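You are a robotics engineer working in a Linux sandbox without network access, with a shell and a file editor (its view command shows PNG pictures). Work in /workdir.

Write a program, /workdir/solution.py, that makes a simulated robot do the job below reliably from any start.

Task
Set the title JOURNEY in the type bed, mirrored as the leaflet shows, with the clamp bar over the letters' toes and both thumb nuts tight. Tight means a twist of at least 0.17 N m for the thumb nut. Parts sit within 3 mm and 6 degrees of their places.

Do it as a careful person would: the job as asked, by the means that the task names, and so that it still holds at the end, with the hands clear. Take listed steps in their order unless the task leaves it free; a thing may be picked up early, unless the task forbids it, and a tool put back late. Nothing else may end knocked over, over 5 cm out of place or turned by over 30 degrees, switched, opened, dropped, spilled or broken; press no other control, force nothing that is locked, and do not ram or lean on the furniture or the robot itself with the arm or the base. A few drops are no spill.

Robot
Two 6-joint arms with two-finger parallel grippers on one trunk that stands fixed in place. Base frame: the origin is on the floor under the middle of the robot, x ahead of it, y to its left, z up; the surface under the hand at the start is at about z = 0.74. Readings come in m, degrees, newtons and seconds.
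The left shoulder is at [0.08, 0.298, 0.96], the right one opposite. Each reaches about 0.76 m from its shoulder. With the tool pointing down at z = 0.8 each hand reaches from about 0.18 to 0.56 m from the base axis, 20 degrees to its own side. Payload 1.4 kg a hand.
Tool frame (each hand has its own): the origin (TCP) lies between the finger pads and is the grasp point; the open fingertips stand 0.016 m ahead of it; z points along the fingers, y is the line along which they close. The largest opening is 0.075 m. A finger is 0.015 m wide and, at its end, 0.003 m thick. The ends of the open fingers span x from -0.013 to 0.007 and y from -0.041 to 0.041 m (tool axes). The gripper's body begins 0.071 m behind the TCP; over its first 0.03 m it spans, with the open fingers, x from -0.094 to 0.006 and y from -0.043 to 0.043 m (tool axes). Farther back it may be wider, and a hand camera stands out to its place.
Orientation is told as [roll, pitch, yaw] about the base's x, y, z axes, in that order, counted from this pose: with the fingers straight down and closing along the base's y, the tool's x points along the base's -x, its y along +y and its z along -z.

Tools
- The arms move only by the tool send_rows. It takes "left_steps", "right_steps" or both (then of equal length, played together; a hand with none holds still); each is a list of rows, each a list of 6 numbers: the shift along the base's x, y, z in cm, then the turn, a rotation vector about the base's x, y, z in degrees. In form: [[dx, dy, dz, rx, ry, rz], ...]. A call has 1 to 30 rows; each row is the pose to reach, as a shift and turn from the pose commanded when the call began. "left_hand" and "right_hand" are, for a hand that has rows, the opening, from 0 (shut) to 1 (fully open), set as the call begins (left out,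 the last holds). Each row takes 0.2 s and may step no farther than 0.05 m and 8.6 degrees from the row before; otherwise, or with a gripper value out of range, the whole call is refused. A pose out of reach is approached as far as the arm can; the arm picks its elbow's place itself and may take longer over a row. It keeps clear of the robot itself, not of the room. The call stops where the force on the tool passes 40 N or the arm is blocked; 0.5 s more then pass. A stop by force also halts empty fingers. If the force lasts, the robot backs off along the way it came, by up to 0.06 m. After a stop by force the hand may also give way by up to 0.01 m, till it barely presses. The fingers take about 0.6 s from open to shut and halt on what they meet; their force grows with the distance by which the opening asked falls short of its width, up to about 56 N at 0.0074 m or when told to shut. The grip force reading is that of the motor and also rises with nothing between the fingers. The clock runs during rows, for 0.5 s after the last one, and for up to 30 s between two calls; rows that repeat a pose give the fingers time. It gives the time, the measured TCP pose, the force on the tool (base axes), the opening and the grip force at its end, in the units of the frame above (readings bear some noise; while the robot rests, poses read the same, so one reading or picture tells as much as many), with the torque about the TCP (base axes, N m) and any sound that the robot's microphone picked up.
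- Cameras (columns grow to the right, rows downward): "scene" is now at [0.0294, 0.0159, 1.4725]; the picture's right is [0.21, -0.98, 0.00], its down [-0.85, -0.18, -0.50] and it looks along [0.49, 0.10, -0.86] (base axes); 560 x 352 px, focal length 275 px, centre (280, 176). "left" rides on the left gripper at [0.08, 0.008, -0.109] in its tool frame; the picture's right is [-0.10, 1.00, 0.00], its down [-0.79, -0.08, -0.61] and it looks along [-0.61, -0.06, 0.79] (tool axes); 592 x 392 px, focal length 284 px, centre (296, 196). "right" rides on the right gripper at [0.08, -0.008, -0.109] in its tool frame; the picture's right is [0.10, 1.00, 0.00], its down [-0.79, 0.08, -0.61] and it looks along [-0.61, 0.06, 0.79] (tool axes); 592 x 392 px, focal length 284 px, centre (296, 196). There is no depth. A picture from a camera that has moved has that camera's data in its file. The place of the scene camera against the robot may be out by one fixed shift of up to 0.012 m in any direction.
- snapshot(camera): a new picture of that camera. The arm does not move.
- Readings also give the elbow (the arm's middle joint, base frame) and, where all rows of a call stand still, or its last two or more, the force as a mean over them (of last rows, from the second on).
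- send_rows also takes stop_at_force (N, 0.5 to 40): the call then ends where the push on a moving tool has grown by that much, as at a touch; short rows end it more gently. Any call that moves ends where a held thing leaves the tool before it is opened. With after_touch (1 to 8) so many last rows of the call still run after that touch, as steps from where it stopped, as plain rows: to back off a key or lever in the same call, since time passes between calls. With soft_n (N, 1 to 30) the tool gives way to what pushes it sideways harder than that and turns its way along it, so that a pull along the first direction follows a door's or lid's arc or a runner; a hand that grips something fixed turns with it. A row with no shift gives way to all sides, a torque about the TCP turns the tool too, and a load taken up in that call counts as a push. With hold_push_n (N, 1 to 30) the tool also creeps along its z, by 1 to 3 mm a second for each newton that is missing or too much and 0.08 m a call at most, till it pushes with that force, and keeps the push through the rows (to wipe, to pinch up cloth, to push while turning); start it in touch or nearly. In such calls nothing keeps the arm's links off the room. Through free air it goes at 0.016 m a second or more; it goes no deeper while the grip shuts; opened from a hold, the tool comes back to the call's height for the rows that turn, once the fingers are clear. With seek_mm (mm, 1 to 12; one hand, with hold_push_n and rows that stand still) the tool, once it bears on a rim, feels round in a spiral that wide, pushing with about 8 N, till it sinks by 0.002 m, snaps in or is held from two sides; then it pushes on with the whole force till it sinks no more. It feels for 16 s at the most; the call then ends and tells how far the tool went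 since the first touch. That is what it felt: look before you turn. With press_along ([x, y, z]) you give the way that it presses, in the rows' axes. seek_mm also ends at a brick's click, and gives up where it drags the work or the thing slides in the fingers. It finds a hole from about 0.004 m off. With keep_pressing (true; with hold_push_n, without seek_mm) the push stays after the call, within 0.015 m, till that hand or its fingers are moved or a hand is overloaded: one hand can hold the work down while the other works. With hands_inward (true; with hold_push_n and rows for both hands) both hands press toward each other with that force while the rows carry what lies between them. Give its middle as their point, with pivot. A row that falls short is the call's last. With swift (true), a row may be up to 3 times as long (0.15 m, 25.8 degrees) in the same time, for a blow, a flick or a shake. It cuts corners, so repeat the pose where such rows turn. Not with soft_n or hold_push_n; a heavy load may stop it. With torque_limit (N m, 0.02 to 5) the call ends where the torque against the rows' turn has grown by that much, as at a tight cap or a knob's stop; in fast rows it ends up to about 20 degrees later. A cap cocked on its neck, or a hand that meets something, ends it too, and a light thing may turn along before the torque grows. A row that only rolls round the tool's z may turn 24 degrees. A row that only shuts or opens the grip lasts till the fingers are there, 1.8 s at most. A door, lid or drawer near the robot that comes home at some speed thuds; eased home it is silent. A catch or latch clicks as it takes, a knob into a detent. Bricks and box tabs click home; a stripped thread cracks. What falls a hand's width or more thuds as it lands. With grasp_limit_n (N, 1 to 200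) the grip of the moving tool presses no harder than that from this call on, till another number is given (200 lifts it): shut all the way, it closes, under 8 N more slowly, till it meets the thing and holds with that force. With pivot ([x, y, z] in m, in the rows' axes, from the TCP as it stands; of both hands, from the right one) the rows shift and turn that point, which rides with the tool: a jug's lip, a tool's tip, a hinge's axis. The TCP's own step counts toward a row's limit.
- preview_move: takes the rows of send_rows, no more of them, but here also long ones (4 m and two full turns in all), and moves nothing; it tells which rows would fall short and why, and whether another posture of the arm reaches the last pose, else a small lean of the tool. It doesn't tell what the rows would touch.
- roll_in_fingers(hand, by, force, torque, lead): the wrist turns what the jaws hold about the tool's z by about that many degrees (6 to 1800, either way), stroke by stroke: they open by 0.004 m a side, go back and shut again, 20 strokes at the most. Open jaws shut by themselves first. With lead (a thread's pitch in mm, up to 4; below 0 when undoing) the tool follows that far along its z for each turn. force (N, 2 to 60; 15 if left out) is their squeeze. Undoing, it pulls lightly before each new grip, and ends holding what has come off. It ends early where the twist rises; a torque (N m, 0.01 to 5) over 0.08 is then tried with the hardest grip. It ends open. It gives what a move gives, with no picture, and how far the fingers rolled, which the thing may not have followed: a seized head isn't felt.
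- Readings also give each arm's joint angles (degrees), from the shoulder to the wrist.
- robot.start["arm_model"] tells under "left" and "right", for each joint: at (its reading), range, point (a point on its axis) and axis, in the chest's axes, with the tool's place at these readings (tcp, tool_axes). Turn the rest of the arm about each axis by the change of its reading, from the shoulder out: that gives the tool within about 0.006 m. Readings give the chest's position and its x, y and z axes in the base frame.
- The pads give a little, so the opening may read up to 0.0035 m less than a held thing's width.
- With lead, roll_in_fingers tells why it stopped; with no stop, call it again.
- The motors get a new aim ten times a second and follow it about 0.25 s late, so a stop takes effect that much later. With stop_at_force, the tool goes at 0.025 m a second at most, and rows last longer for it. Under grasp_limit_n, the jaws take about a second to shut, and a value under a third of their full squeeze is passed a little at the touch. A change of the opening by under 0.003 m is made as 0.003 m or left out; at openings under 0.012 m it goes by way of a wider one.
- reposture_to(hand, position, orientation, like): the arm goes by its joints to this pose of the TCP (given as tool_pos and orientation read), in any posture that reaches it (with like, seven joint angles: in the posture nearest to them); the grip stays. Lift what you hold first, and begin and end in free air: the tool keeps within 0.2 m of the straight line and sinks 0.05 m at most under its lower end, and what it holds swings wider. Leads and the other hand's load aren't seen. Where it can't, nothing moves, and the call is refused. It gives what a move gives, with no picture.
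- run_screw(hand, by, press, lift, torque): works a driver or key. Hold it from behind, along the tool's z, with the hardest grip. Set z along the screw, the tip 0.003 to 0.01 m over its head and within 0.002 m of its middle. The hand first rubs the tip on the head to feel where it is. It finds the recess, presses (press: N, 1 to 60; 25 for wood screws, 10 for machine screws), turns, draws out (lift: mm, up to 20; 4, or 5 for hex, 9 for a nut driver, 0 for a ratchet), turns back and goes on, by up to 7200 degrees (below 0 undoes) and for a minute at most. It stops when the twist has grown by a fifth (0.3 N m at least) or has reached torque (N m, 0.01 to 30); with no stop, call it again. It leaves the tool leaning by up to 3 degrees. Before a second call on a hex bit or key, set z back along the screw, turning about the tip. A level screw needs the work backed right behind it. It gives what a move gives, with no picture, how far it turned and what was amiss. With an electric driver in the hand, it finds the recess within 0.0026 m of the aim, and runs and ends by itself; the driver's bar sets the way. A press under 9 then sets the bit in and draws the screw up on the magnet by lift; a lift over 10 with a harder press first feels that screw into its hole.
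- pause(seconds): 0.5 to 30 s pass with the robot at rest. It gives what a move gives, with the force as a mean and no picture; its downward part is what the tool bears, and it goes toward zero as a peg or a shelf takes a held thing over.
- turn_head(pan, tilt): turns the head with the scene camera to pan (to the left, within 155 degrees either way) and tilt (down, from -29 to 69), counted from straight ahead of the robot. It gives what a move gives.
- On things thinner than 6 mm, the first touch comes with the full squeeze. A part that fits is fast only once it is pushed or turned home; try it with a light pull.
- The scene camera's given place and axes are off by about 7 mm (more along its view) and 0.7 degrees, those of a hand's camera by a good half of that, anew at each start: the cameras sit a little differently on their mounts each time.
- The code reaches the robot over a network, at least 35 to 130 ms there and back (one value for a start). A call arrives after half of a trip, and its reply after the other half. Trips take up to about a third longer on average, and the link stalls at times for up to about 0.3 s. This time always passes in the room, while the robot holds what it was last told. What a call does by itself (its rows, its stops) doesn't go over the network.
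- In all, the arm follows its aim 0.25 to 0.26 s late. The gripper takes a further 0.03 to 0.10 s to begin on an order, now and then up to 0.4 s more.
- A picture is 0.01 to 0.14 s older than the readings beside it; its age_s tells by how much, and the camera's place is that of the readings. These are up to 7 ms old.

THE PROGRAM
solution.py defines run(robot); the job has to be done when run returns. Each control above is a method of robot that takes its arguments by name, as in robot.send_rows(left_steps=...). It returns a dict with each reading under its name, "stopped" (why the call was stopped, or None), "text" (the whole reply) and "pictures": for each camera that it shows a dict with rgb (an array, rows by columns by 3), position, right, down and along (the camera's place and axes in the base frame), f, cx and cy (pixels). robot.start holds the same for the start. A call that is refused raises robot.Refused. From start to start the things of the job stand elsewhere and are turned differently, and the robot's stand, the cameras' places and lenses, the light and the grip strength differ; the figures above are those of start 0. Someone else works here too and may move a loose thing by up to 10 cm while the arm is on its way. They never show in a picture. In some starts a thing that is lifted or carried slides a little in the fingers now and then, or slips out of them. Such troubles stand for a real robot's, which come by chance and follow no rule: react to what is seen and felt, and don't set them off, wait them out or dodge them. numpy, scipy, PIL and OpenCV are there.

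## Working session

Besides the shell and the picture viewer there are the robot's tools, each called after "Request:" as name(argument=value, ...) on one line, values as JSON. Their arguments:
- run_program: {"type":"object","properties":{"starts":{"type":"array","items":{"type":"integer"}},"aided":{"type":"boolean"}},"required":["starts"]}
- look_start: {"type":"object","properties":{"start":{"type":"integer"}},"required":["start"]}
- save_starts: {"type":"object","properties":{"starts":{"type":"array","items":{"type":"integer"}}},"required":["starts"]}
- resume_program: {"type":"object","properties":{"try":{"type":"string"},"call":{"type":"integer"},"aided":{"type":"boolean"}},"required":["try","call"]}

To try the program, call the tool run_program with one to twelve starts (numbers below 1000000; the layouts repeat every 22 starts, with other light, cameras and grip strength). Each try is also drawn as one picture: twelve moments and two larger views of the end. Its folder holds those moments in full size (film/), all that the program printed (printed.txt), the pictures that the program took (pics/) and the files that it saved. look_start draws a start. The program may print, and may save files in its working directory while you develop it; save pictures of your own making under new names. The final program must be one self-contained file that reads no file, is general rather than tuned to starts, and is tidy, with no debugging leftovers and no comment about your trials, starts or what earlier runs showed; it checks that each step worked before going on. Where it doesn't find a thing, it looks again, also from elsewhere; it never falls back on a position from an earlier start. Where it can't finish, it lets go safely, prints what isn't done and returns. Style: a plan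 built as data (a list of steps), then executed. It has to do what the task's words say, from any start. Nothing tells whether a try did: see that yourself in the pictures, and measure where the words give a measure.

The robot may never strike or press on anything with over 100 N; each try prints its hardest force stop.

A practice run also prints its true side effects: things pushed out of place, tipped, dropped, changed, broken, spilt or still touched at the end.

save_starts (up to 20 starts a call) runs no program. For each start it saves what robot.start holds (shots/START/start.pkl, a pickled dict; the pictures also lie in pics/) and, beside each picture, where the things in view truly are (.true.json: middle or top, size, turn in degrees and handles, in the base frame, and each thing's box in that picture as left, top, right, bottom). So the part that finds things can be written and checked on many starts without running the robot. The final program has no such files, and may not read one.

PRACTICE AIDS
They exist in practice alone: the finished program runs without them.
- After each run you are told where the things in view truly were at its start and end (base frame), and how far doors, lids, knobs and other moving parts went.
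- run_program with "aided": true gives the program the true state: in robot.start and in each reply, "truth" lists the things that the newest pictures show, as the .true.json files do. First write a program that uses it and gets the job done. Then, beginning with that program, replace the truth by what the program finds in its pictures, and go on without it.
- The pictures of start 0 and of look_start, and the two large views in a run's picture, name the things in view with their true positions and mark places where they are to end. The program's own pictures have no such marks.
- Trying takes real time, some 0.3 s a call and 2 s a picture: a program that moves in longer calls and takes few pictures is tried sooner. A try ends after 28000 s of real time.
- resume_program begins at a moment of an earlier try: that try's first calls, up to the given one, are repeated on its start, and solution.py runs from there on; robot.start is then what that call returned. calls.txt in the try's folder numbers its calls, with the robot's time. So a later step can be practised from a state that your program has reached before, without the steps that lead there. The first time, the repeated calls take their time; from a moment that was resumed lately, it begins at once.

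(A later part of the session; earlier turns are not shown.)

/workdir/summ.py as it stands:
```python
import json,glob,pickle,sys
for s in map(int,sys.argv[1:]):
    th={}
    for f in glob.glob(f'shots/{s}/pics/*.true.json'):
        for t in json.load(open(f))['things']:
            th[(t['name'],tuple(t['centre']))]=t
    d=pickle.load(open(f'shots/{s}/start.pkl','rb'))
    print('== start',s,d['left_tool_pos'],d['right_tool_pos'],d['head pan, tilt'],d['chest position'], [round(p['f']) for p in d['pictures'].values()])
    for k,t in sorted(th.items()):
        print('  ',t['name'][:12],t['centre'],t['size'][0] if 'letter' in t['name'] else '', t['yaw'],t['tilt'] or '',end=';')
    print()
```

```bash
cd /workdir; python3 summ.py 20 21 22 23; python3 -c "
from PIL import Image
ims=[Image.open(f'shots/{s}/pics/000_scene.png') for s in range(22)]
W,H=ims[0].size
for k in range(0,22,6):
    sub=ims[k:k+6]
    m=Image.new('RGB',(W*3,H*2))
    for i,im in enumerate(sub): m.paste(im,((i%3)*W,(i//3)*H))
    m.save(f'/tmp/m{k}.png')
"; cat shots/6/pics/000_scene.true.json | python3 -m json.tool | grep -A30 leaflet | head -60
```

```text
== start 20 [0.2534, 0.4778, 0.9608] [0.3181, -0.0972, 0.9604] [-4.6, 57.5] [0.0, 0.0001, 0.9601] [235, 284, 284]
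   clamp bar [0.519, -0.269, 0.763]  88.0 ;   clamp board [0.473, -0.29, 0.744]  -91.0 ;   letter board [0.5, 0.24, 0.744] 0.19 -90.0 ;   spare letter [0.433, 0.18, 0.76] 0.024 -96.0 ;   spare letter [0.497, 0.3, 0.76] 0.018 -87.0 ;   thumb nut [0.425, -0.265, 0.757]  -80.0 ;   thumb nut [0.468, -0.422, 0.751]  -69.0 53;   type bed [0.454, -0.021, 0.758]  -2.0 ;   wood letter [0.3, 0.305, 0.752] 0.022 64.0 ;   wood letter [0.415, 0.319, 0.76] 0.022 87.0 ;   wood letter [0.449, 0.228, 0.76] 0.016 -115.0 ;   wood letter [0.538, 0.251, 0.76] 0.02 -11.0 ;   wood letter [0.54, 0.369, 0.749] 0.018 -52.0 90;   wood letter [0.571, 0.172, 0.76] 0.02 -86.0 ;   wood letter [0.626, 0.239, 0.752] 0.024 -31.0 90;
== start 21 [0.2441, 0.4848, 1.0019] [0.3134, -0.1117, 0.96] [-10.2, 59.0] [-0.0001, -0.0001, 0.9598] [242, 284, 284]
   clamp bar [0.431, -0.339, 0.763]  -163.0 ;   clamp board [0.464, -0.24, 0.744]  -80.0 ;   letter board [0.5, 0.29, 0.744] 0.19 -90.0 ;   spare letter [0.433, 0.23, 0.76] 0.024 -96.0 ;   spare letter [0.497, 0.35, 0.76] 0.018 -87.0 ;   thumb nut [0.394, -0.14, 0.757]  47.0 ;   thumb nut [0.51, -0.199, 0.757]  -67.0 ;   type bed [0.478, 0.03, 0.758]  -59.0 ;   wood letter [0.298, 0.349, 0.752] 0.016 -113.0 ;   wood letter [0.372, 0.306, 0.751] 0.022 179.0 90;   wood letter [0.449, 0.345, 0.76] 0.022 166.0 ;   wood letter [0.491, 0.262, 0.76] 0.024 -93.0 ;   wood letter [0.561, 0.349, 0.76] 0.02 -83.0 ;   wood letter [0.566, 0.175, 0.749] 0.018 -50.0 90;   wood letter [0.61, 0.336, 0.757] 0.02 -133.0 20;
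== start 22 [0.2839, 0.569, 0.9606] [0.2693, -0.0432, 0.9596] [-7.8, 64.7] [-0.0001, 0.0003, 0.9601] [224, 284, 284]
   clamp bar [0.44, -0.123, 0.763]  2.0 ;   clamp board [0.465, -0.232, 0.744]  -90.0 ;   letter board [0.5, 0.29, 0.744] 0.19 -90.0 ;   spare letter [0.433, 0.23, 0.76] 0.024 -96.0 ;   spare letter [0.497, 0.35, 0.76] 0.018 -87.0 ;   thumb nut [0.472, -0.205, 0.757]  157.0 ;   thumb nut [0.525, -0.168, 0.757]  100.0 ;   type bed [0.434, 0.05, 0.758]  -65.0 ;   wood letter [0.305, 0.268, 0.752] 0.022 107.0 ;   wood letter [0.341, 0.376, 0.752] 0.022 146.0 ;   wood letter [0.388, 0.272, 0.756] 0.016 68.0 22;   wood letter [0.511, 0.282, 0.76] 0.02 -59.0 ;   wood letter [0.55, 0.334, 0.76] 0.018 -140.0 ;   wood letter [0.556, 0.197, 0.76] 0.02 49.0 ;   wood letter [0.589, 0.26, 0.76] 0.024 14.0 ;
== start 23 [0.2941, 0.4128, 0.986] [0.3123, -0.2406, 0.9604] [-28.4, 61.4] [-0.0001, -0.0, 0.9601] [217, 284, 284]
   clamp bar [0.486, -0.496, 0.763]  -175.0 ;   clamp board [0.474, -0.386, 0.744]  -89.0 ;   letter board [0.492, 0.146, 0.744] 0.19 -91.0 ;   spare letter [0.425, 0.087, 0.76] 0.024 -97.0 ;   spare letter [0.49, 0.206, 0.76] 0.018 -88.0 ;   thumb nut [0.494, -0.244, 0.752]  -5.0 90;   type bed [0.429, -0.084, 0.758]  170.0 ;   wood letter [0.242, 0.117, 0.752] 0.022 -36.0 ;   wood letter [0.434, 0.13, 0.76] 0.022 -75.0 ;   wood letter [0.477, 0.068, 0.76] 0.024 59.0 ;   wood letter [0.489, 0.146, 0.76] 0.016 -93.0 ;   wood letter [0.544, 0.099, 0.76] 0.018 -135.0 ;   wood letter [0.56, 0.177, 0.76] 0.02 -9.0 ;   wood letter [0.589, 0.042, 0.757] 0.02 -139.0 24;
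            "name": "title leaflet",
            "centre": [
                0.703,
                -0.077,
                0.873
            ],
            "size": [
                0.42,
                0.193,
                0.265
            ],
            "yaw": -93.0,
            "tilt": 0,
            "foot_top_z": [
                0.74,
                1.005
            ],
            "box": [
                271,
                74,
                401,
                162
            ]
        }
    ]
}
```

View /tmp/m0.png

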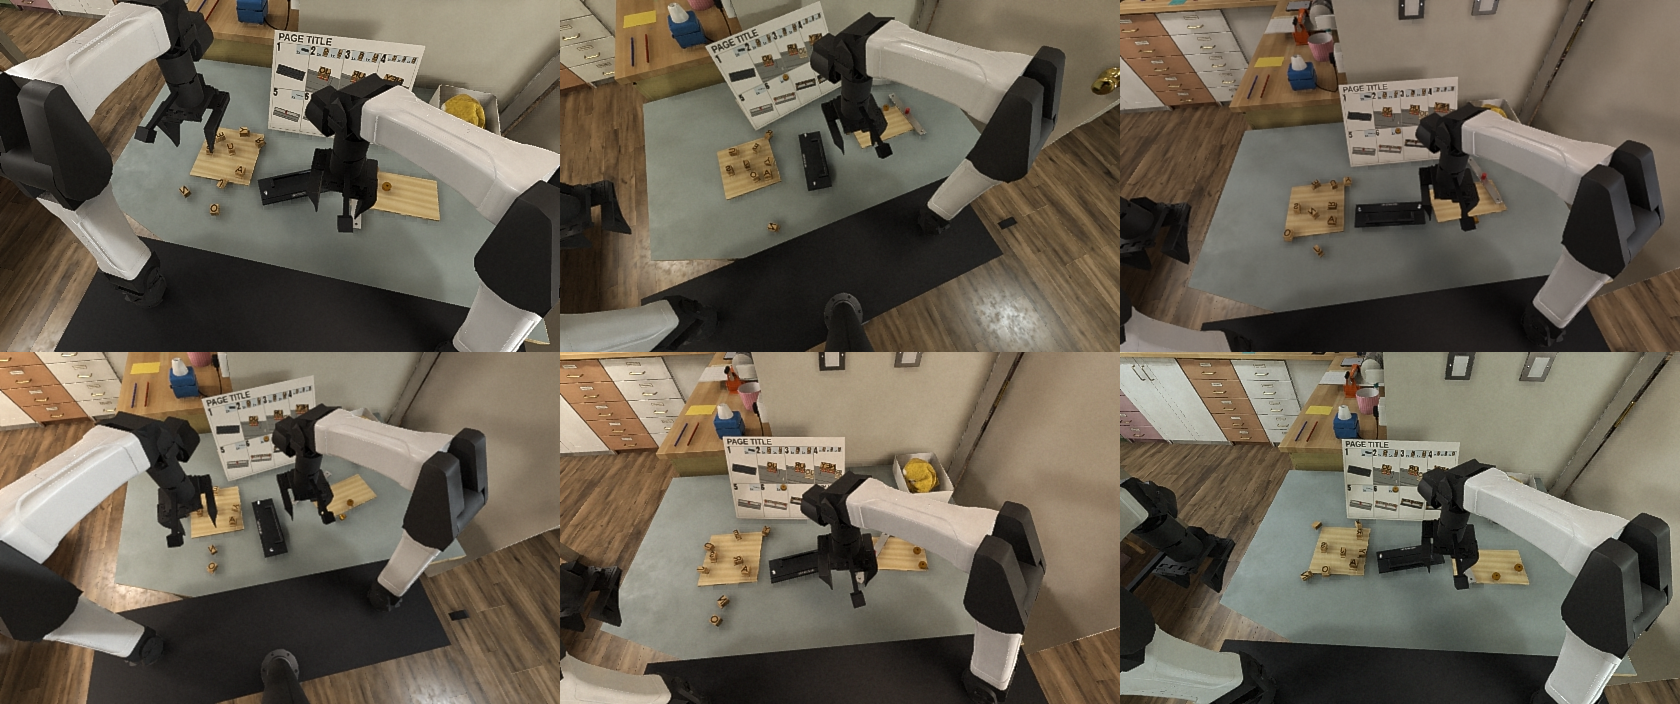

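View /tmp/m6.png

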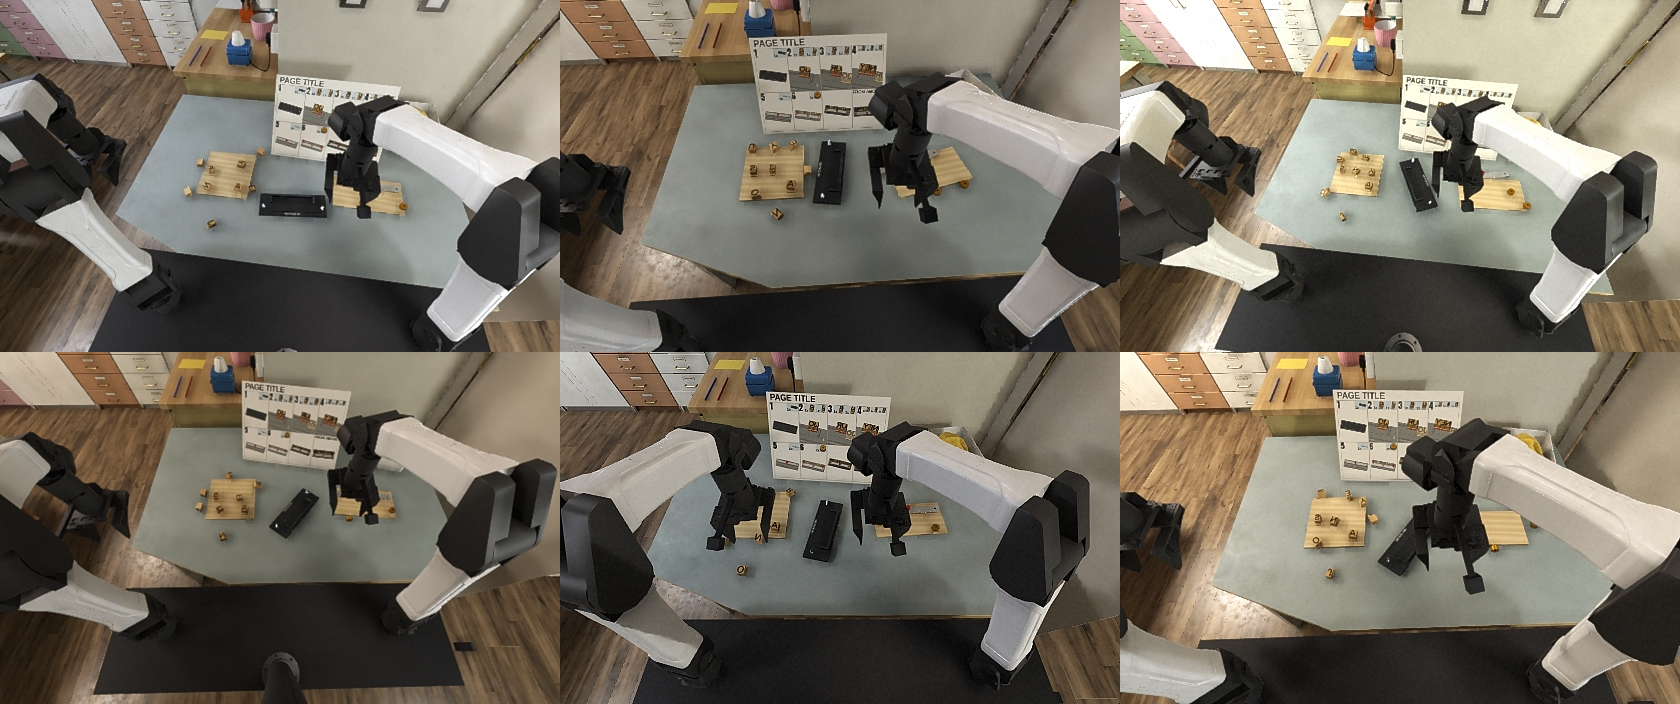

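```bash
cd /workdir; mkdir -p dev; cat > dev/base0.py <<'E'
import numpy as np, time, pickle, os
from scipy.spatial.transform import Rotation as Rot
R0=np.diag([-1.,1,-1])
def rpy2R(o): return Rot.from_euler('xyz',o,degrees=True).as_matrix()@R0
def R2rpy(R): return Rot.from_matrix(R@R0.T).as_euler('xyz',degrees=True)
class Arm:
    def __init__(s,robot,side):
        s.robot=robot; s.side=side; s.r=robot.start
        s.p=np.array(s.r[side+'_tool_pos']); s.R=rpy2R(s.r[side+'_orientation'])
    def rows(s,p,R,step=0.04,astep=8):
        d=np.array(p)-s.p; rv=Rot.from_matrix(R@s.R.T).as_rotvec(degrees=True)
        n=max(1,int(np.ceil(max(np.linalg.norm(d)/step,np.linalg.norm(rv)/astep))))
        return [list(np.r_[d*100,rv]*(i+1)/n) for i in range(n)]
    def go(s,p,R,hand=None,hold=2,**kw):
        rows=s.rows(p,R); rows+= [rows[-1]]*hold
        a={s.side+'_steps':rows}
        if hand is not None: a[s.side+'_hand']=hand
        s.r=s.robot.send_rows(**a,**kw)
        s.p=np.array(p,float); s.R=R
        print(s.side,'cmd',np.round(p,4),np.round(R2rpy(R),1),'got',s.r[s.side+'_tool_pos'],s.r[s.side+'_orientation'],s.r['stopped'],s.r[s.side+'_contact_force'],s.r['time_s'],list(s.r['pictures']))
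        return s.r
E
cat dev/base0.py > solution.py; cat >> solution.py <<'E'
def run(robot):
    print(os.getcwd(), [m for m in dir(robot) if m[0]!='_'])
    print(robot.start.keys())
    L=Arm(robot,'left'); R=Arm(robot,'right')
    r=L.go([0.3,0.45,1.0],rpy2R([0,0,0]))
    print(r['text'])
    r=R.go([0.3,-0.4,1.0],rpy2R([0,0,0]))
    r=robot.turn_head(pan=0,tilt=50); print(r['text'], list(r['pictures']))
    r=robot.snapshot(camera='scene'); print(r['text']); print(r.keys())
    for y in (0.08,-0.04,-0.15):
        R.go([0.56,y,1.02],rpy2R([0,-35,0]))
        robot.snapshot(camera='right')
        R.go([0.56,y,0.93],rpy2R([0,-35,0]))
        robot.snapshot(camera='right')
    R.go([0.4,-0.1,0.98],rpy2R([0,0,0]))
    for p,o in [([0.48,0.03,0.86],[0,0,0]),([0.46,0.05,0.81],[0,0,25]),([0.50,-0.15,0.83],[0,0,0]),([0.45,-0.13,0.81],[0,0,60])]:
        R.go(p,rpy2R(o)); r=robot.snapshot(camera='right')
    print(r.get('truth'))
E
```

```text
(no output)
```

Request:
run_program(starts=[0], aided=true)

```text
start 0: the program ran to its end; ended at 28 s after 25 calls; force stops 0; side effects: none; picture: runs/004_start0/film.png
truly, at the start (base frame, m): type bed middle [0.434, 0.05, 0.758], turned -65.0 degrees; wood letter middle [0.388, 0.272, 0.756], turned 68.0 degrees; wood letter middle [0.305, 0.268, 0.752], turned 107.0 degrees; wood letter middle [0.511, 0.282, 0.76], turned -59.0 degrees; wood letter middle [0.556, 0.197, 0.76], turned 49.0 degrees; wood letter middle [0.341, 0.376, 0.752], turned 146.0 degrees; wood letter middle [0.55, 0.334, 0.76], turned -140.0 degrees; wood letter middle [0.589, 0.26, 0.76], turned 14.0 degrees; clamp bar middle [0.44, -0.123, 0.763], turned 2.0 degrees; thumb nut middle [0.525, -0.168, 0.757],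 turned 100.0 degrees; thumb nut middle [0.472, -0.205, 0.757], turned 157.0 degrees; spare letter middle [0.433, 0.23, 0.76], turned -96.0 degrees; spare letter middle [0.497, 0.35, 0.76], turned -87.0 degrees; letter board middle [0.5, 0.29, 0.744], turned -90.0 degrees; clamp board middle [0.465, -0.232, 0.744], turned -90.0 degrees
truly, at the end (base frame, m): type bed middle [0.434, 0.05, 0.758], turned -65.0 degrees; wood letter middle [0.388, 0.272, 0.756], turned 68.0 degrees; wood letter middle [0.305, 0.268, 0.752], turned 107.0 degrees; wood letter middle [0.511, 0.282, 0.76], turned -59.0 degrees; wood letter middle [0.556, 0.197, 0.76], turned 49.0 degrees; wood letter middle [0.341, 0.376, 0.752], turned 146.0 degrees; wood letter middle [0.55, 0.334, 0.76], turned -140.0 degrees; wood letter middle [0.589, 0.26, 0.76], turned 14.0 degrees; clamp bar middle [0.44, -0.123, 0.763], turned 2.0 degrees; thumb nut middle [0.525, -0.168, 0.757], turned 100.0 degrees; thumb nut middle [0.472, -0.205, 0.757], turned 157.0 degrees; clamp board middle [0.465, -0.232, 0.744], turned -90.0 degrees; spare letter middle [0.497, 0.35, 0.76], turned -87.0 degrees; spare letter middle [0.433, 0.23, 0.76], turned -96.0 degrees; letter board middle [0.5, 0.29, 0.744], turned -90.0 degrees; yellow t-shirt middle [0.755, -0.426, 0.778], its own corners (two of the hem, then the upper outer ends) [[0.679, -0.428, 0.746], [0.744, -0.417, 0.745], [0.773, -0.515, 0.745], [0.699, -0.359, 0.749]], the middle of its top edge [0.832, -0.471, 0.749], 18% lying open
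, 1.6, -0.9] 28.4 []
[{'name': 'type bed', 'centre': [0.434, 0.05, 0.758], 'size': [0.234, 0.084, 0.036], 'yaw': -65.0, 'tilt': 0, 'foot_top_z': [0.74, 0.776]}, {'name': 'wood letter', 'centre': [0.388, 0.272, 0.756], 'size': [0.016, 0.032, 0.023], 'yaw': 68.0, 'tilt': 22, 'foot_top_z': [0.74, 0.773]}, {'name': 'wood letter', 'centre': [0.305, 0.268, 0.752], 'size': [0.022, 0.032, 0.023], 'yaw': 107.0, 'tilt': 0, 'foot_top_z': [0.74, 0.763]}, {'name': 'wood letter', 'centre': [0.511, 0.282, 0.76], 'size': [0.02, 0.032, 0.023], 'yaw': -59.0, 'tilt': 0, 'foot_top_z': [0.748, 0.771]}, {'name': 'wood letter', 'centre': [0.556, 0.197, 0.76], 'size': [0.02, 0.032, 0.023], 'yaw': 49.0, 'tilt': 0, 'foot_top_z': [0.748, 0.771]}, {'name': 'wood letter', 'centre': [0.341, 0.376, 0.752], 'size': [0.022, 0.032, 0.023], 'yaw': 146.0, 'tilt': 0, 'foot_top_z': [0.74, 0.763]}, {'name': 'wood letter', 'centre': [0.55, 0.334, 0.76], 'size': [0.018, 0.032, 0.023], 'yaw': -140.0, 'tilt': 0, 'foot_top_z': [0.748, 0.771]}, {'name': 'wood letter', 'centre': [0.589, 0.26, 0.76], 'size': [0.024, 0.032, 0.023], 'yaw': 14.0, 'tilt': 0, 'foot_top_z': [0.748, 0.771]}, {'name': 'clamp bar', 'centre': [0.44, -0.123, 0.763], 'size': [0.226, 0.027, 0.03], 'yaw': 2.0, 'tilt': 0, 'foot_top_z': [0.748, 0.778]}, {'name': 'thumb nut', 'centre': [0.525, -0.168, 0.757], 'size': [0.025, 0.025, 0.018], 'yaw': 100.0, 'tilt': 0, 'foot_top_z': [0.748, 0.766]}, {'name': 'thumb nut', 'centre': [0.472, -0.205, 0.757], 'size': [0.025, 0.025, 0.018], 'yaw': 157.0, 'tilt': 0, 'foot_top_z': [0.748, 0.766]}, {'name': 'clamp board', 'centre': [0.465, -0.232, 0.744], 'size': [0.245, 0.13, 0.008], 'yaw': -90.0, 'tilt': 0, 'foot_top_z': [0.74, 0.748]}, {'name': 'spare letter', 'centre': [0.497, 0.35, 0.76], 'size': [0.018, 0.032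, 0.023], 'yaw': -87.0, 'tilt': 0, 'foot_top_z': [0.748, 0.771]}, {'name': 'spare letter', 'centre': [0.433, 0.23, 0.76], 'size': [0.024, 0.032, 0.023], 'yaw': -96.0, 'tilt': 0, 'foot_top_z': [0.748, 0.771]}, {'name': 'letter board', 'centre': [0.5, 0.29, 0.744], 'size': [0.19, 0.2, 0.008], 'yaw': -90.0, 'tilt': 0, 'foot_top_z': [0.74, 0.748]}, {'name': 'yellow t-shirt', 'centre': [0.755, -0.426, 0.778], 'corners': [[0.728, -0.517, 0.755], [0.848, -0.483, 0.749], [0.793, -0.352, 0.745], [0.655, -0.365, 0.753]], 'top_z': 0.859, 'own_corners': [[0.679, -0.428, 0.746], [0.744, -0.417, 0.745], [0.773, -0.515, 0.745], [0.699, -0.359, 0.749]], 'lies_open': 0.18, 'neck': [0.832, -0.471, 0.749]}]
```

```bash
cd /workdir; ls -R runs/004_start0; cut -c1-250 runs/004_start0/printed.txt; cat runs/004_start0/calls.txt
```

```text
runs/004_start0:
calls.txt
film
film.png
pics
printed.txt
solution.py

runs/004_start0/film:
00_0s.png
01_6s.png
02_6s.png
03_6s.png
04_6s.png
05_13s.png
06_13s.png
07_18s.png
08_18s.png
09_24s.png
10_24s.png
11_28s.png

runs/004_start0/pics:
000_left.json
000_left.png
000_right.json
000_right.png
000_scene.json
000_scene.png
005_scene.json
005_scene.png
007_right.json
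007_right.png
009_right.json
009_right.png
012_right.json
012_right.png
014_right.json
014_right.png
016_right.json
016_right.png
019_right.json
019_right.png
022_right.json
022_right.png
025_right.json
025_right.png
027_right.json
027_right.png
029_right.json
029_right.png
/workdir/runs/004_start0 ['Refused', 'start']
dict_keys(['stopped', 'text', 'time_s', 'left_tool_pos', 'left_orientation', 'left_contact_force', 'left_torque', 'left_finger_gap', 'left_gripper_force', 'left_joint angles', 'left_elbow', 'right_tool_pos', 'right_orientation', 'right_contact_force'
left cmd [0.3  0.45 1.  ] [0. 0. 0.] got [0.2987, 0.4517, 0.9989] [0.3, 0.1, 0.1] None [0.1, -0.4, -0.2] 2.0 []
time_s: 2.0
left_tool_pos: [0.2987, 0.4517, 0.9989]
left_orientation: [0.3, 0.1, 0.1]
left_contact_force: [0.1, -0.4, -0.2]
left_mean force: [-1.59, -0.56, -0.62]
left_torque: [0.03, 0.01, 0.02]
left_finger_gap: 0.075
left_gripper_force: 0.0
left_joint angles: [-28.1, 10.8, 0.0, 88.5, 80.7, 90.3, -28.0]
left_elbow: [0.1211, 0.333, 1.219]
right_tool_pos: [0.27, -0.0355, 0.9598]
right_orientation: [0.4, 0.1, 0.1]
right_contact_force: [0.1, 0.3, 0.4]
right_mean force: [-0.06, 0.03, -0.09]
right_torque: [0.0, 0.03, -0.02]
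right_finger_gap: 0.075
right_gripper_force: 0.0
right_joint angles: [46.0, 20.8, 0.0, 84.5, 74.5, 89.6, 45.9]
right_elbow: [0.139, -0.2182, 1.2071]
left joints allow a turn about the tool's z of: [90.0, -150.0]
chest position: [-0.0002, 0.0002, 0.96]
chest axes: [[1.0, 0.0, 0.0], [0.0, 1.0, 0.0], [0.0, 0.0, 1.0]]
head pan, tilt: [11.9, 59.8]
right cmd [ 0.3 -0.4  1. ] [0. 0. 0.] got [0.2979, -0.4015, 1.0013] [-0.5, 0.0, 0.1] None [-1.1, 1.3, -0.2] 4.9 []
time_s: 6.1
left_tool_pos: [0.2988, 0.4517, 0.9989]
left_orientation: [0.3, 0.1, 0.1]
left_contact_force: [-0.5, 0.0, -0.6]
left_torque: [0.0, -0.03, 0.03]
left_finger_gap: 0.075
left_gripper_force: 0.1
left_joint angles: [-28.1, 10.8, 0.0, 88.5, 80.7, 90.3, -28.0]
left_elbow: [0.1211, 0.333, 1.219]
right_tool_pos: [0.2979, -0.4015, 1.0013]
right_orientation: [-0.5, 0.0, 0.1]
right_contact_force: [-0.4, 0.2, -0.7]
right_torque: [-0.06, -0.02, -0.01]
right_finger_gap: 0.075
right_gripper_force: 0.1
right_joint angles: [-19.5, 6.0, 0.0, 93.5, 80.4, 90.5, -19.7]
right_elbow: [0.105, -0.3162, 1.2231]
chest position: [-0.0002, 0.0002, 0.96]
chest axes: [[1.0, 0.0, 0.0], [0.0, 1.0, 0.0], [0.0, 0.0, 1.0]]
head pan, tilt: [0.1, 50.1] []
taken
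dict_keys(['stopped', 'text', 'taken', 'truth', 'pictures'])
right cmd [0.56 0.08 1.02] [  0. -35.   0.] got [0.5142, -0.0316, 1.0186] [3.7, -30.7, -1.8] None [-0.7, -0.5, -2.3] 9.2 []
right cmd [0.56 0.08 0.93] [  0. -35.   0.] got [0.4899, -0.0464, 0.9162] [-0.7, -25.0, 0.2] None [4.1, 2.4, 0.8] 10.8 []
right cmd [ 0.56 -0.04  1.02] [  0. -35.   0.] got [0.4899, -0.1673, 1.012] [-0.2, -25.6, 0.0] None [0.3, -0.3, 0.1] 12.7 []
right cmd [ 0.56 -0.04  0.93] [  0. -35.   0.] got [0.4909, -0.166, 0.9261] [0.0, -26.2, -0.1] None [0.0, 0.2, 0.2] 14.3 []
right cmd [ 0.56 -0.15  1.02] [  0. -35.   0.] got [0.4899, -0.2774, 1.0093] [-0.1, -25.5, -0.1] None [-0.3, 0.1, -0.6] 16.1 []
right cmd [ 0.56 -0.15  0.93] [  0. -35.   0.] got [0.4917, -0.2763, 0.9256] [-0.1, -26.2, 0.0] None [-0.7, -0.7, 0.0] 17.7 []
right cmd [ 0.4  -0.1   0.98] [0. 0. 0.] got [0.3322, -0.2286, 0.9724] [0.0, 8.9, 0.1] None [0.1, 0.4, -0.4] 19.7 []
right cmd [0.48 0.03 0.86] [0. 0. 0.] got [0.4119, -0.0982, 0.8531] [0.1, 8.1, 0.1] None [-2.1, -0.9, -0.1] 21.7 []
right cmd [0.46 0.05 0.81] [ 0.  0. 25.] got [0.3916, -0.0767, 0.806] [0.3, 8.6, 24.4] None [0.5, -0.6, 0.9] 23.5 []
right cmd [ 0.5  -0.15  0.83] [0. 0. 0.] got [0.4273, -0.2766, 0.8233] [0.0, 9.2, 0.0] None [-0.5, 1.0, -1.5] 25.7 []
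right cmd [ 0.45 -0.13  0.81] [ 0.  0. 60.] got [0.3804, -0.258, 0.8016] [0.3, 9.0, 59.7] None [2.6, 1.6, -0.9] 28.4 []
[{'name': 'type bed', 'centre': [0.434, 0.05, 0.758], 'size': [0.234, 0.084, 0.036], 'yaw': -65.0, 'tilt': 0, 'foot_top_z': [0.74, 0.776]}, {'name': 'wood letter', 'centre': [0.388, 0.272, 0.756], 'size': [0.016, 0.032, 0.023], 'yaw': 68.0, 'tilt': 2
1 2.0 s send_rows
2 4.9 s send_rows
3 6.1 s turn_head
4 6.2 s snapshot
5 9.2 s send_rows
6 9.3 s snapshot
7 10.8 s send_rows
8 10.9 s snapshot
9 12.7 s send_rows
10 12.7 s snapshot
11 14.3 s send_rows
12 14.3 s snapshot
13 16.1 s send_rows
14 16.1 s snapshot
15 17.7 s send_rows
16 17.8 s snapshot
17 19.7 s send_rows
18 21.7 s send_rows
19 21.8 s snapshot
20 23.5 s send_rows
21 23.6 s snapshot
22 25.7 s send_rows
23 25.8 s snapshot
24 28.4 s send_rows
25 28.4 s snapshot
```

View /workdir/runs/004_start0/film.png

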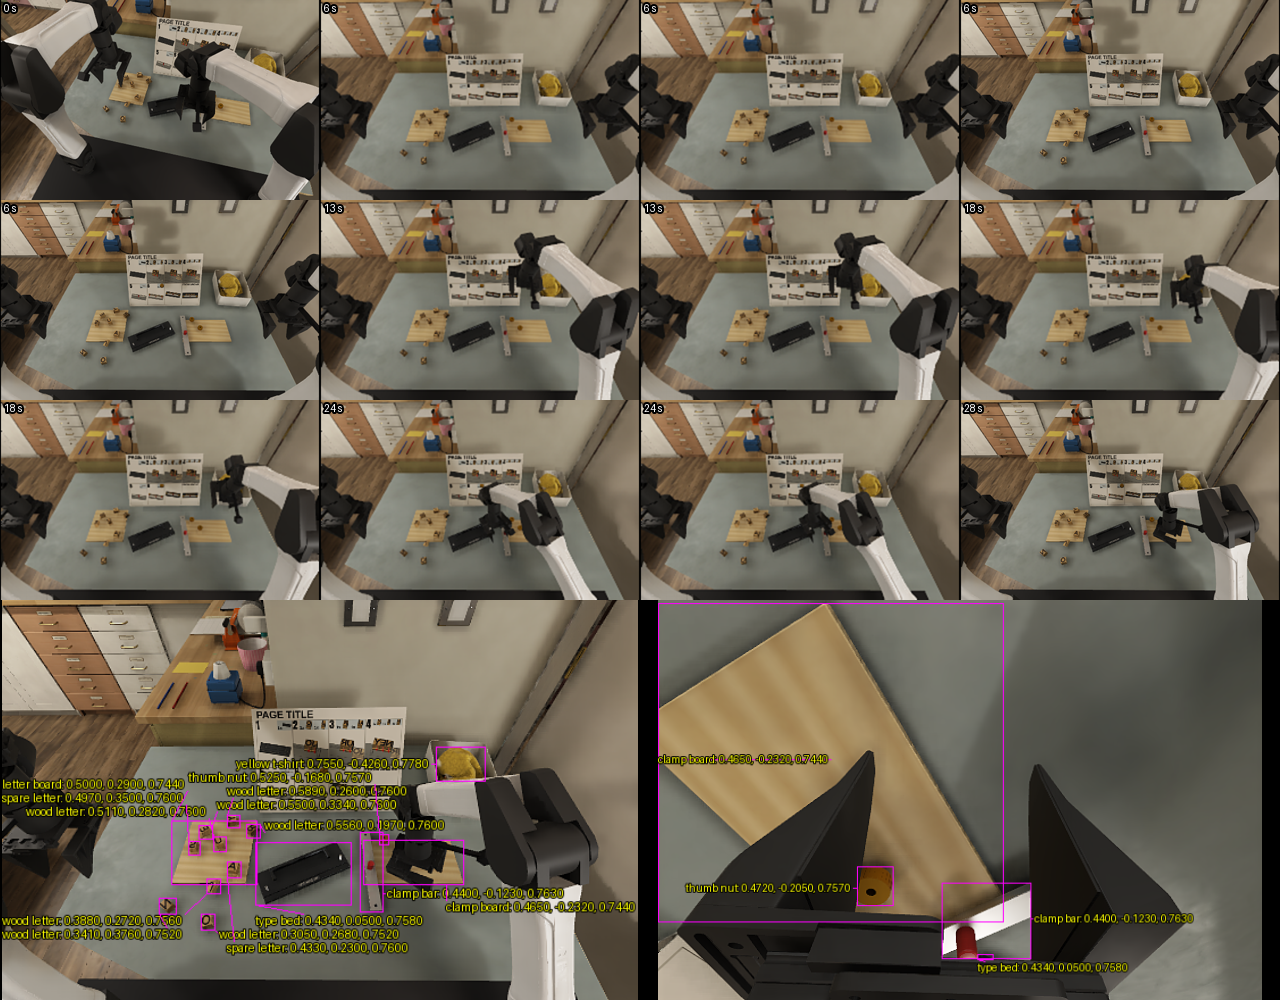

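```bash
cd /workdir; python3 -c "
from PIL import Image
for n in ['007','009']:
    im=Image.open(f'runs/004_start0/pics/{n}_right.png').rotate(180); im.resize((1184,784),Image.LANCZOS).save(f'/tmp/{n}.png')
"
```

```text
(no output)
```

View /tmp/007.png

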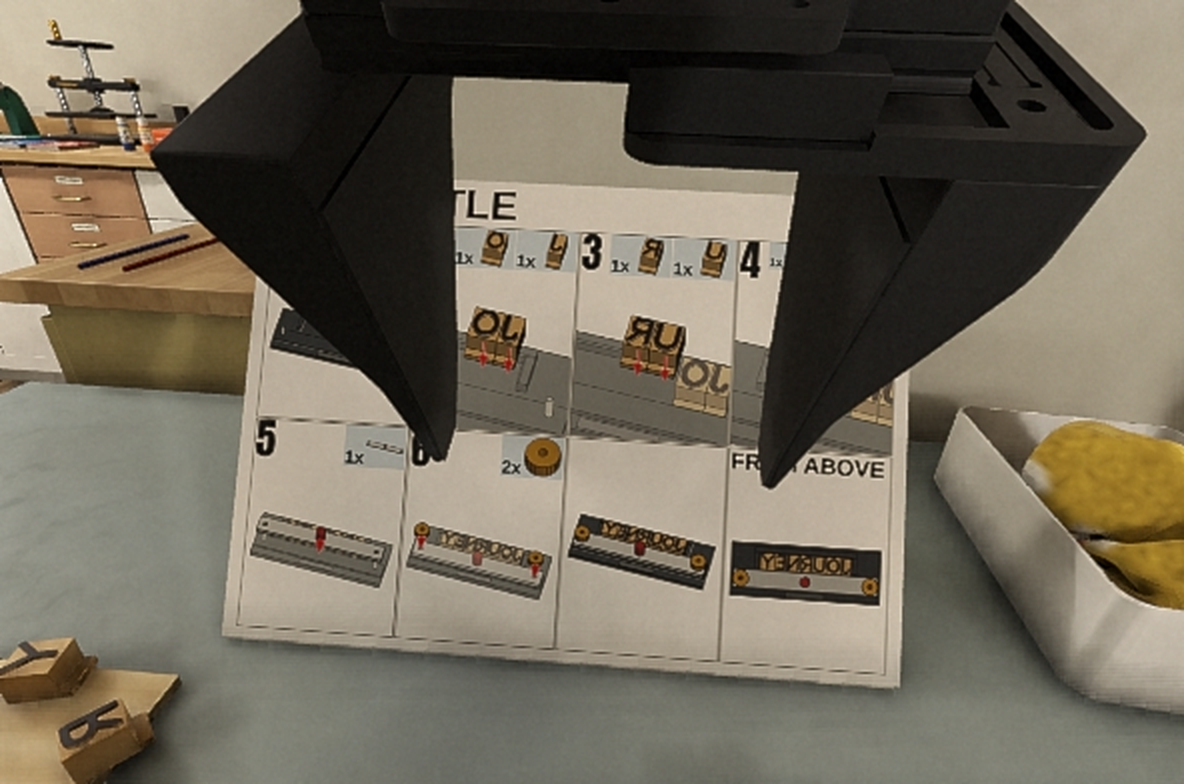

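View /tmp/009.png

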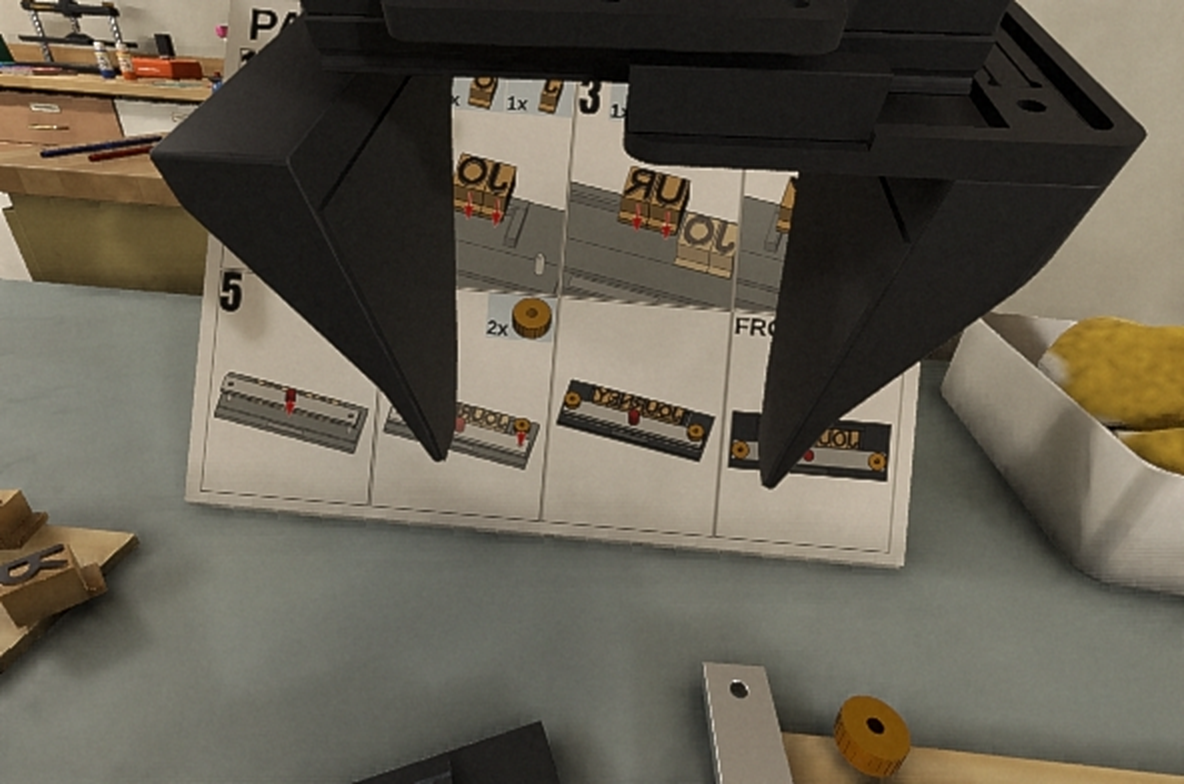

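```bash
cd /workdir; cat > /tmp/k.py <<'E'
import pickle,numpy as np
from scipy.spatial.transform import Rotation as Rot
np.set_printoptions(precision=4,suppress=True)
for s in (0,5):
  d=pickle.load(open(f'shots/{s}/start.pkl','rb'))
  for side in ('left','right'):
    m=d['arm_model'][side]
    P=np.array(m['point']);A=np.array(m['axis']);tcp=np.array(m['tcp']);T=np.array(m['tool_axes']).T
    q=np.array([0,0,0,90,90,90,0.])
    P=P.copy();A=A.copy()
    for i in range(7):
        if i==2: continue
        R=Rot.from_rotvec(A[i]/np.linalg.norm(A[i])*np.radians(q[i]-m['at'][i])).as_matrix()
        c=P[i].copy()
        P[i+1:]=(P[i+1:]-c)@R.T+c; A[i+1:]=A[i+1:]@R.T; tcp=R@(tcp-c)+c; T=R@T
    print(side);print(np.c_[P,A]);print(tcp);print(T)
E
python3 /tmp/k.py
```

```text
left
[[ 0.06    0.3    -0.0409  0.      0.     -1.    ]
 [ 0.08    0.3     0.      0.0001  1.      0.    ]
 [ 0.08    0.3     0.      0.      0.      0.    ]
 [ 0.08    0.3     0.264   0.0001  1.      0.    ]
 [ 0.325   0.3     0.324   0.0001  1.      0.    ]
 [ 0.3645  0.3     0.25    1.     -0.0001 -0.    ]
 [ 0.3251  0.3     0.2147  0.      0.      1.    ]]
[0.281  0.3    0.0837]
[[-1.      0.0001 -0.    ]
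 [ 0.0001  1.     -0.    ]
 [ 0.     -0.     -1.    ]]
right
[[ 0.06   -0.3    -0.0409  0.      0.      1.    ]
 [ 0.08   -0.3     0.      0.0001  1.      0.    ]
 [ 0.08   -0.3     0.      0.      0.      0.    ]
 [ 0.08   -0.2999  0.264   0.0001  1.      0.    ]
 [ 0.325  -0.2999  0.324   0.0001  1.     -0.    ]
 [ 0.3644 -0.3     0.2501 -1.      0.0001 -0.0001]
 [ 0.325  -0.3     0.2147  0.0001 -0.     -1.    ]]
[ 0.281  -0.3     0.0837]
[[-1.      0.0001  0.0001]
 [ 0.0001  1.     -0.    ]
 [-0.0001 -0.0001 -1.    ]]
left
[[ 0.06    0.3    -0.0409  0.      0.     -1.    ]
 [ 0.08    0.3     0.      0.      1.      0.    ]
 [ 0.08    0.3     0.      0.      0.      0.    ]
 [ 0.08    0.3     0.264   0.      1.     -0.    ]
 [ 0.325   0.3     0.324   0.      1.     -0.    ]
 [ 0.3645  0.3     0.25    1.      0.     -0.0001]
 [ 0.325   0.3     0.2146  0.0001 -0.0001  1.    ]]
[0.281  0.3    0.0837]
[[-1.     -0.0001 -0.0001]
 [-0.0001  1.      0.0001]
 [ 0.      0.0001 -1.    ]]
right
[[ 0.06   -0.3    -0.0409  0.      0.      1.    ]
 [ 0.08   -0.2999  0.     -0.0001  1.      0.    ]
 [ 0.08   -0.2999  0.      0.      0.      0.    ]
 [ 0.08   -0.3     0.264  -0.0001  1.     -0.    ]
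 [ 0.325  -0.2999  0.3241 -0.0001  1.     -0.    ]
 [ 0.3644 -0.3     0.25   -1.     -0.0001 -0.0001]
 [ 0.325  -0.3     0.2148  0.0001  0.     -1.    ]]
[ 0.281  -0.2999  0.0838]
[[-1.     -0.0001  0.0001]
 [-0.0001  1.      0.    ]
 [-0.0001  0.     -1.    ]]
```

```bash
cd /workdir; cat > dev/kin.py <<'E'
import numpy as np, time, pickle, os
from scipy.spatial.transform import Rotation as Rot
np.set_printoptions(precision=4,suppress=True,linewidth=160)
R0=np.diag([-1.,1,-1])
def rx(a): c,s=np.cos(np.radians(a)),np.sin(np.radians(a)); return np.array([[1,0,0],[0,c,-s],[0,s,c]])
def ry(a): c,s=np.cos(np.radians(a)),np.sin(np.radians(a)); return np.array([[c,0,s],[0,1,0],[-s,0,c]])
def rz(a): c,s=np.cos(np.radians(a)),np.sin(np.radians(a)); return np.array([[c,-s,0],[s,c,0],[0,0,1]])
def rpy2R(o): return Rot.from_euler('xyz',o,degrees=True).as_matrix()@R0
def R2rpy(R): return Rot.from_matrix(R@R0.T).as_euler('xyz',degrees=True)
SG={'left':1,'right':-1}
LO=np.array([-148,-88,2,-88,2,-118.]); HI=np.array([173,118,175,88,178,118.])
def fk(side,q):
    s=SG[side]; R=rz(-s*q[0]); p=np.array([0.06,0.3*s,0.96])+R@[0.02,0,0]
    R=R@ry(q[1]); p=p+R@[0,0,0.264]
    R=R@ry(q[2]-90); p=p+R@[0.245,0,0.06]
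    R=R@ry(q[3]-90); p=p+R@[0,0,-0.074]
    R=R@rx(s*(q[4]-90))@rz(s*q[5]); p=p+R@[-0.044,0,-0.1663]
    return p,R@R0
def ik(side,p,R):
    s=SG[side]
    w=np.array(p)-R@[0.044,0,0.1663]-[0.06,0.3*s,0.96]
    az=np.degrees(np.arctan2(w[1],w[0]))
    M=rz(-az)@R@R0
    a6=-np.degrees(np.arcsin(np.clip(M[1,2],-1,1))); pit=np.degrees(np.arctan2(M[0,2],M[2,2])); a7=np.degrees(np.arctan2(M[1,0],M[1,1]))
    j=rz(-az)@w-[0.02,0,0]-ry(pit)@[0,0,-0.074]
    l1,l2=0.264,np.hypot(0.245,0.06); d=np.hypot(j[0],j[2])
    c=(d*d-l1*l1-l2*l2)/(2*l1*l2)
    if abs(c)>1: return None
    b=np.arccos(c)
    q2=np.degrees(np.arctan2(j[0],j[2])-np.arctan2(l2*np.sin(b),l1+l2*np.cos(b)))
    q4=np.degrees(b)+np.degrees(np.arctan2(0.06,0.245))
    return np.array([-s*az,q2,q4,pit+180-q2-q4,90+s*a6,s*a7])
def ok(side,p,R,m=1):
    q=ik(side,p,R)
    return q is not None and (q>LO+m).all() and (q<HI-m).all() and q[2]>20
class Arm:
    def __init__(s,robot,side):
        s.robot=robot; s.side=side; s.r=robot.start
        s.p=np.array(s.r[side+'_tool_pos']); s.R=rpy2R(s.r[side+'_orientation'])
    def rows(s,p,R,step=0.04,astep=8):
        d=np.array(p)-s.p; rv=Rot.from_matrix(R@s.R.T).as_rotvec(degrees=True)
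        n=max(1,int(np.ceil(max(np.linalg.norm(d)/step,np.linalg.norm(rv)/astep))))
        return [list(np.r_[d*100,rv]*(i+1)/n) for i in range(n)]
    def go(s,p,R,hand=None,hold=2,step=0.04,**kw):
        if not ok(s.side,p,R):
            print('UNREACH',p,R2rpy(R),ik(s.side,p,R)); return None
        rows=s.rows(p,R,step); rows+= [rows[-1]]*hold
        a={s.side+'_steps':rows}
        if hand is not None: a[s.side+'_hand']=hand
        s.r=s.robot.send_rows(**a,**kw)
        s.p=np.array(p,float); s.R=R
        print(s.side,'cmd',np.round(p,4),np.round(R2rpy(R),1),'got',s.r[s.side+'_tool_pos'],s.r[s.side+'_orientation'],s.r['stopped'],s.r[s.side+'_contact_force'],s.r[s.side+'_finger_gap'],s.r['time_s'])
        return s.r
E
cat > /tmp/k.py <<'E'
import sys; sys.path.insert(0,'dev')
from kin import *
for s in (0,5,14):
  d=pickle.load(open(f'shots/{s}/start.pkl','rb'))
  for side in ('left','right'):
    q=np.array(d[side+'_joint angles'])[[0,1,3,4,5,6]]
    p,R=fk(side,q); print(p-d[side+'_tool_pos'],R2rpy(R)-d[side+'_orientation'],ik(side,p,R)-q)
q=np.array([20,30,70,40,60,50.]);print(ik('left',*fk('left',q)),ik('right',*fk('right',q)))
for z in (0.76,0.80,0.85,0.9):
  for tilt in (0,10,20,30,40):
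    out=[]
    for yaw in (0,45,90,115):
        rs=[r for r in np.arange(0.05,0.8,0.005) if ok('left',[0.06+r,0.3,z],ry(-tilt)@rz(yaw)@R0)]
        out.append((round(min(rs),3).item(),round(max(rs),3).item()) if rs else None)
    print(z,tilt,out)
E
python3 /tmp/k.py
```

```text
[-0.0001  0.0003 -0.0002] [-0.0101 -0.0263 -0.0001] [ 0.  0. -0.  0.  0.  0.]
[-0.0001  0.0002  0.    ] [0.022  0.0481 0.1012] [-0. -0.  0.  0.  0. -0.]
[-0.0004 -0.     -0.    ] [-0.0218  0.0332  0.0022] [ 0. -0.  0.  0.  0.  0.]
[0.0001 0.0004 0.0002] [ 0.0081 -0.0513  0.0002] [ 0. -0.  0.  0.  0.  0.]
[-0.0002  0.0002  0.0001] [-0.0022 -0.0509  0.0005] [ 0.  0. -0.  0.  0.  0.]
[ 0.0001 -0.0002  0.0001] [-0.0381 -0.0471 -0.002 ] [-0. -0. -0.  0.  0. -0.]
[20. 30. 70. 40. 60. 50.] [20. 30. 70. 40. 60. 50.]
0.76 0 [(0.06, 0.485), (0.065, 0.5), (0.09, 0.53), (0.115, 0.55)]
0.76 10 [(0.1, 0.53), (0.105, 0.54), (0.135, 0.57), (0.155, 0.59)]
0.76 20 [(0.145, 0.57), (0.15, 0.585), (0.18, 0.615), (0.2, 0.63)]
0.76 30 [(0.19, 0.615), (0.2, 0.625), (0.225, 0.65), (0.24, 0.67)]
0.76 40 [(0.23, 0.655), (0.24, 0.665), (0.05, 0.685), (0.06, 0.7)]
0.8 0 [(0.05, 0.485), (0.05, 0.495), (0.05, 0.525), (0.065, 0.545)]
0.8 10 [(0.05, 0.525), (0.06, 0.535), (0.095, 0.565), (0.12, 0.585)]
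0.8 20 [(0.1, 0.565), (0.115, 0.58), (0.15, 0.61), (0.18, 0.63)]
0.8 30 [(0.16, 0.61), (0.175, 0.62), (0.21, 0.65), (0.23, 0.665)]
0.8 40 [(0.215, 0.65), (0.225, 0.66), (0.05, 0.685), (0.06, 0.7)]
0.85 0 [(0.05, 0.47), (0.05, 0.485), (0.05, 0.515), (0.05, 0.535)]
0.85 10 [(0.05, 0.515), (0.05, 0.525), (0.05, 0.555), (0.05, 0.575)]
0.85 20 [(0.05, 0.555), (0.05, 0.57), (0.05, 0.6), (0.05, 0.62)]
0.85 30 [(0.07, 0.6), (0.05, 0.615), (0.05, 0.64), (0.05, 0.66)]
0.85 40 [(0.115, 0.645), (0.05, 0.655), (0.05, 0.68), (0.06, 0.695)]
0.9 0 [(0.05, 0.45), (0.05, 0.46), (0.05, 0.49), (0.05, 0.51)]
0.9 10 [(0.05, 0.495), (0.05, 0.51), (0.05, 0.54), (0.05, 0.56)]
0.9 20 [(0.05, 0.54), (0.05, 0.555), (0.05, 0.585), (0.065, 0.605)]
0.9 30 [(0.05, 0.585), (0.06, 0.6), (0.07, 0.63), (0.085, 0.65)]
0.9 40 [(0.09, 0.63), (0.085, 0.64), (0.085, 0.67), (0.06, 0.69)]
```

```bash
cd /workdir; cat dev/kin.py > solution.py; cat >> solution.py <<'E'
LOG=[]
def shot(robot,A,tag):
    r=robot.snapshot(camera=A.side); LOG.append((tag,A.side,r['pictures'][A.side],{k:v for k,v in A.r.items() if k!='pictures'}))
    pickle.dump(LOG,open('log.pkl','wb'))
def look(robot,A,tgt,yaw,tilt,tipz,tag,off=10):
    # ray 'off' deg above image centre hits the target, fingertips at tipz
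    R=rz(yaw)@ry(-tilt)@R0
    d=R@[-np.sin(np.radians(37-off)),0,np.cos(np.radians(37-off))]
    cam_rel=R@[0.08,0,-0.109]
    tz=tipz-(R@[0,0,0.016])[2]
    cz=tz+cam_rel[2]
    t=(tgt[2]-cz)/d[2]
    p=np.array(tgt)-t*d-cam_rel
    if A.go(p,R) is not None: shot(robot,A,tag)
def run(robot):
    L=Arm(robot,'left'); R=Arm(robot,'right')
    L.go([0.3,0.45,0.95],rpy2R([0,0,0]))
    print(robot.preview_move(right_steps=[[0,0,0,0,0,0],[5,0,0,0,0,0],[50,0,0,0,0,0]])['text'])
    R.go([0.35,-0.1,0.95],rpy2R([0,0,25]))
    for y in (0.06,-0.02,-0.1,-0.16):
        for z in (1.0,0.9):
            if R.go([0.56,y,z+0.02],rpy2R([0,-50,25])) is not None: shot(robot,R,'leaf')
    R.go([0.40,-0.05,0.9],rpy2R([0,0,25]))
    c=np.array([0.434,0.05,0.755]); ex=rz(-65)@[1,0,0]
    for yaw,tilt in [(25,0),(25,-15),(25,25),(115,0),(115,25),(70,10),(-20,10)]:
        for u in (0.07,0,-0.07):
            look(robot,R,c+u*ex,yaw,tilt,0.795,'bed')
    for t in ([0.44,-0.123,0.755],[0.35,-0.126,0.755],[0.53,-0.13,0.755],[0.472,-0.205,0.757]):
        for yaw,tilt in [(0,0),(0,30),(90,0),(90,35)]:
            look(robot,R,t,yaw,tilt,0.795,'bar')
    R.go([0.3,-0.35,0.9],rpy2R([0,0,0]))
    L.go([0.4,0.25,0.9],rpy2R([0,0,0]))
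    for yaw,tilt in [(-155,0),(-155,25),(-100,10)]:
        L.go([0.42,0.12,0.85],rpy2R([0,0,-80]))
        for u in (0.06,0,-0.07):
            look(robot,L,c+u*ex,yaw,tilt,0.795,'bed')
    L.go([0.4,0.25,0.85],rpy2R([0,0,-40]))
    for t in ([0.305,0.268,0.755],[0.388,0.272,0.756],[0.341,0.376,0.752],[0.433,0.23,0.76],[0.51,0.30,0.76],[0.556,0.22,0.76]):
        for yaw,tilt in [(0,0),(0,30),(-70,25),(70,25)]:
            look(robot,L,t,yaw,tilt,0.79,'let')
    L.go([0.3,0.3,0.95],rpy2R([0,0,0]))
    for h in (0.75,0.5,0.25,0):
        L.go([0.3,0.3,0.95],rpy2R([0,0,0]),hand=h,hold=5); shot(robot,L,'fing')
E
```

```text
(no output)
```

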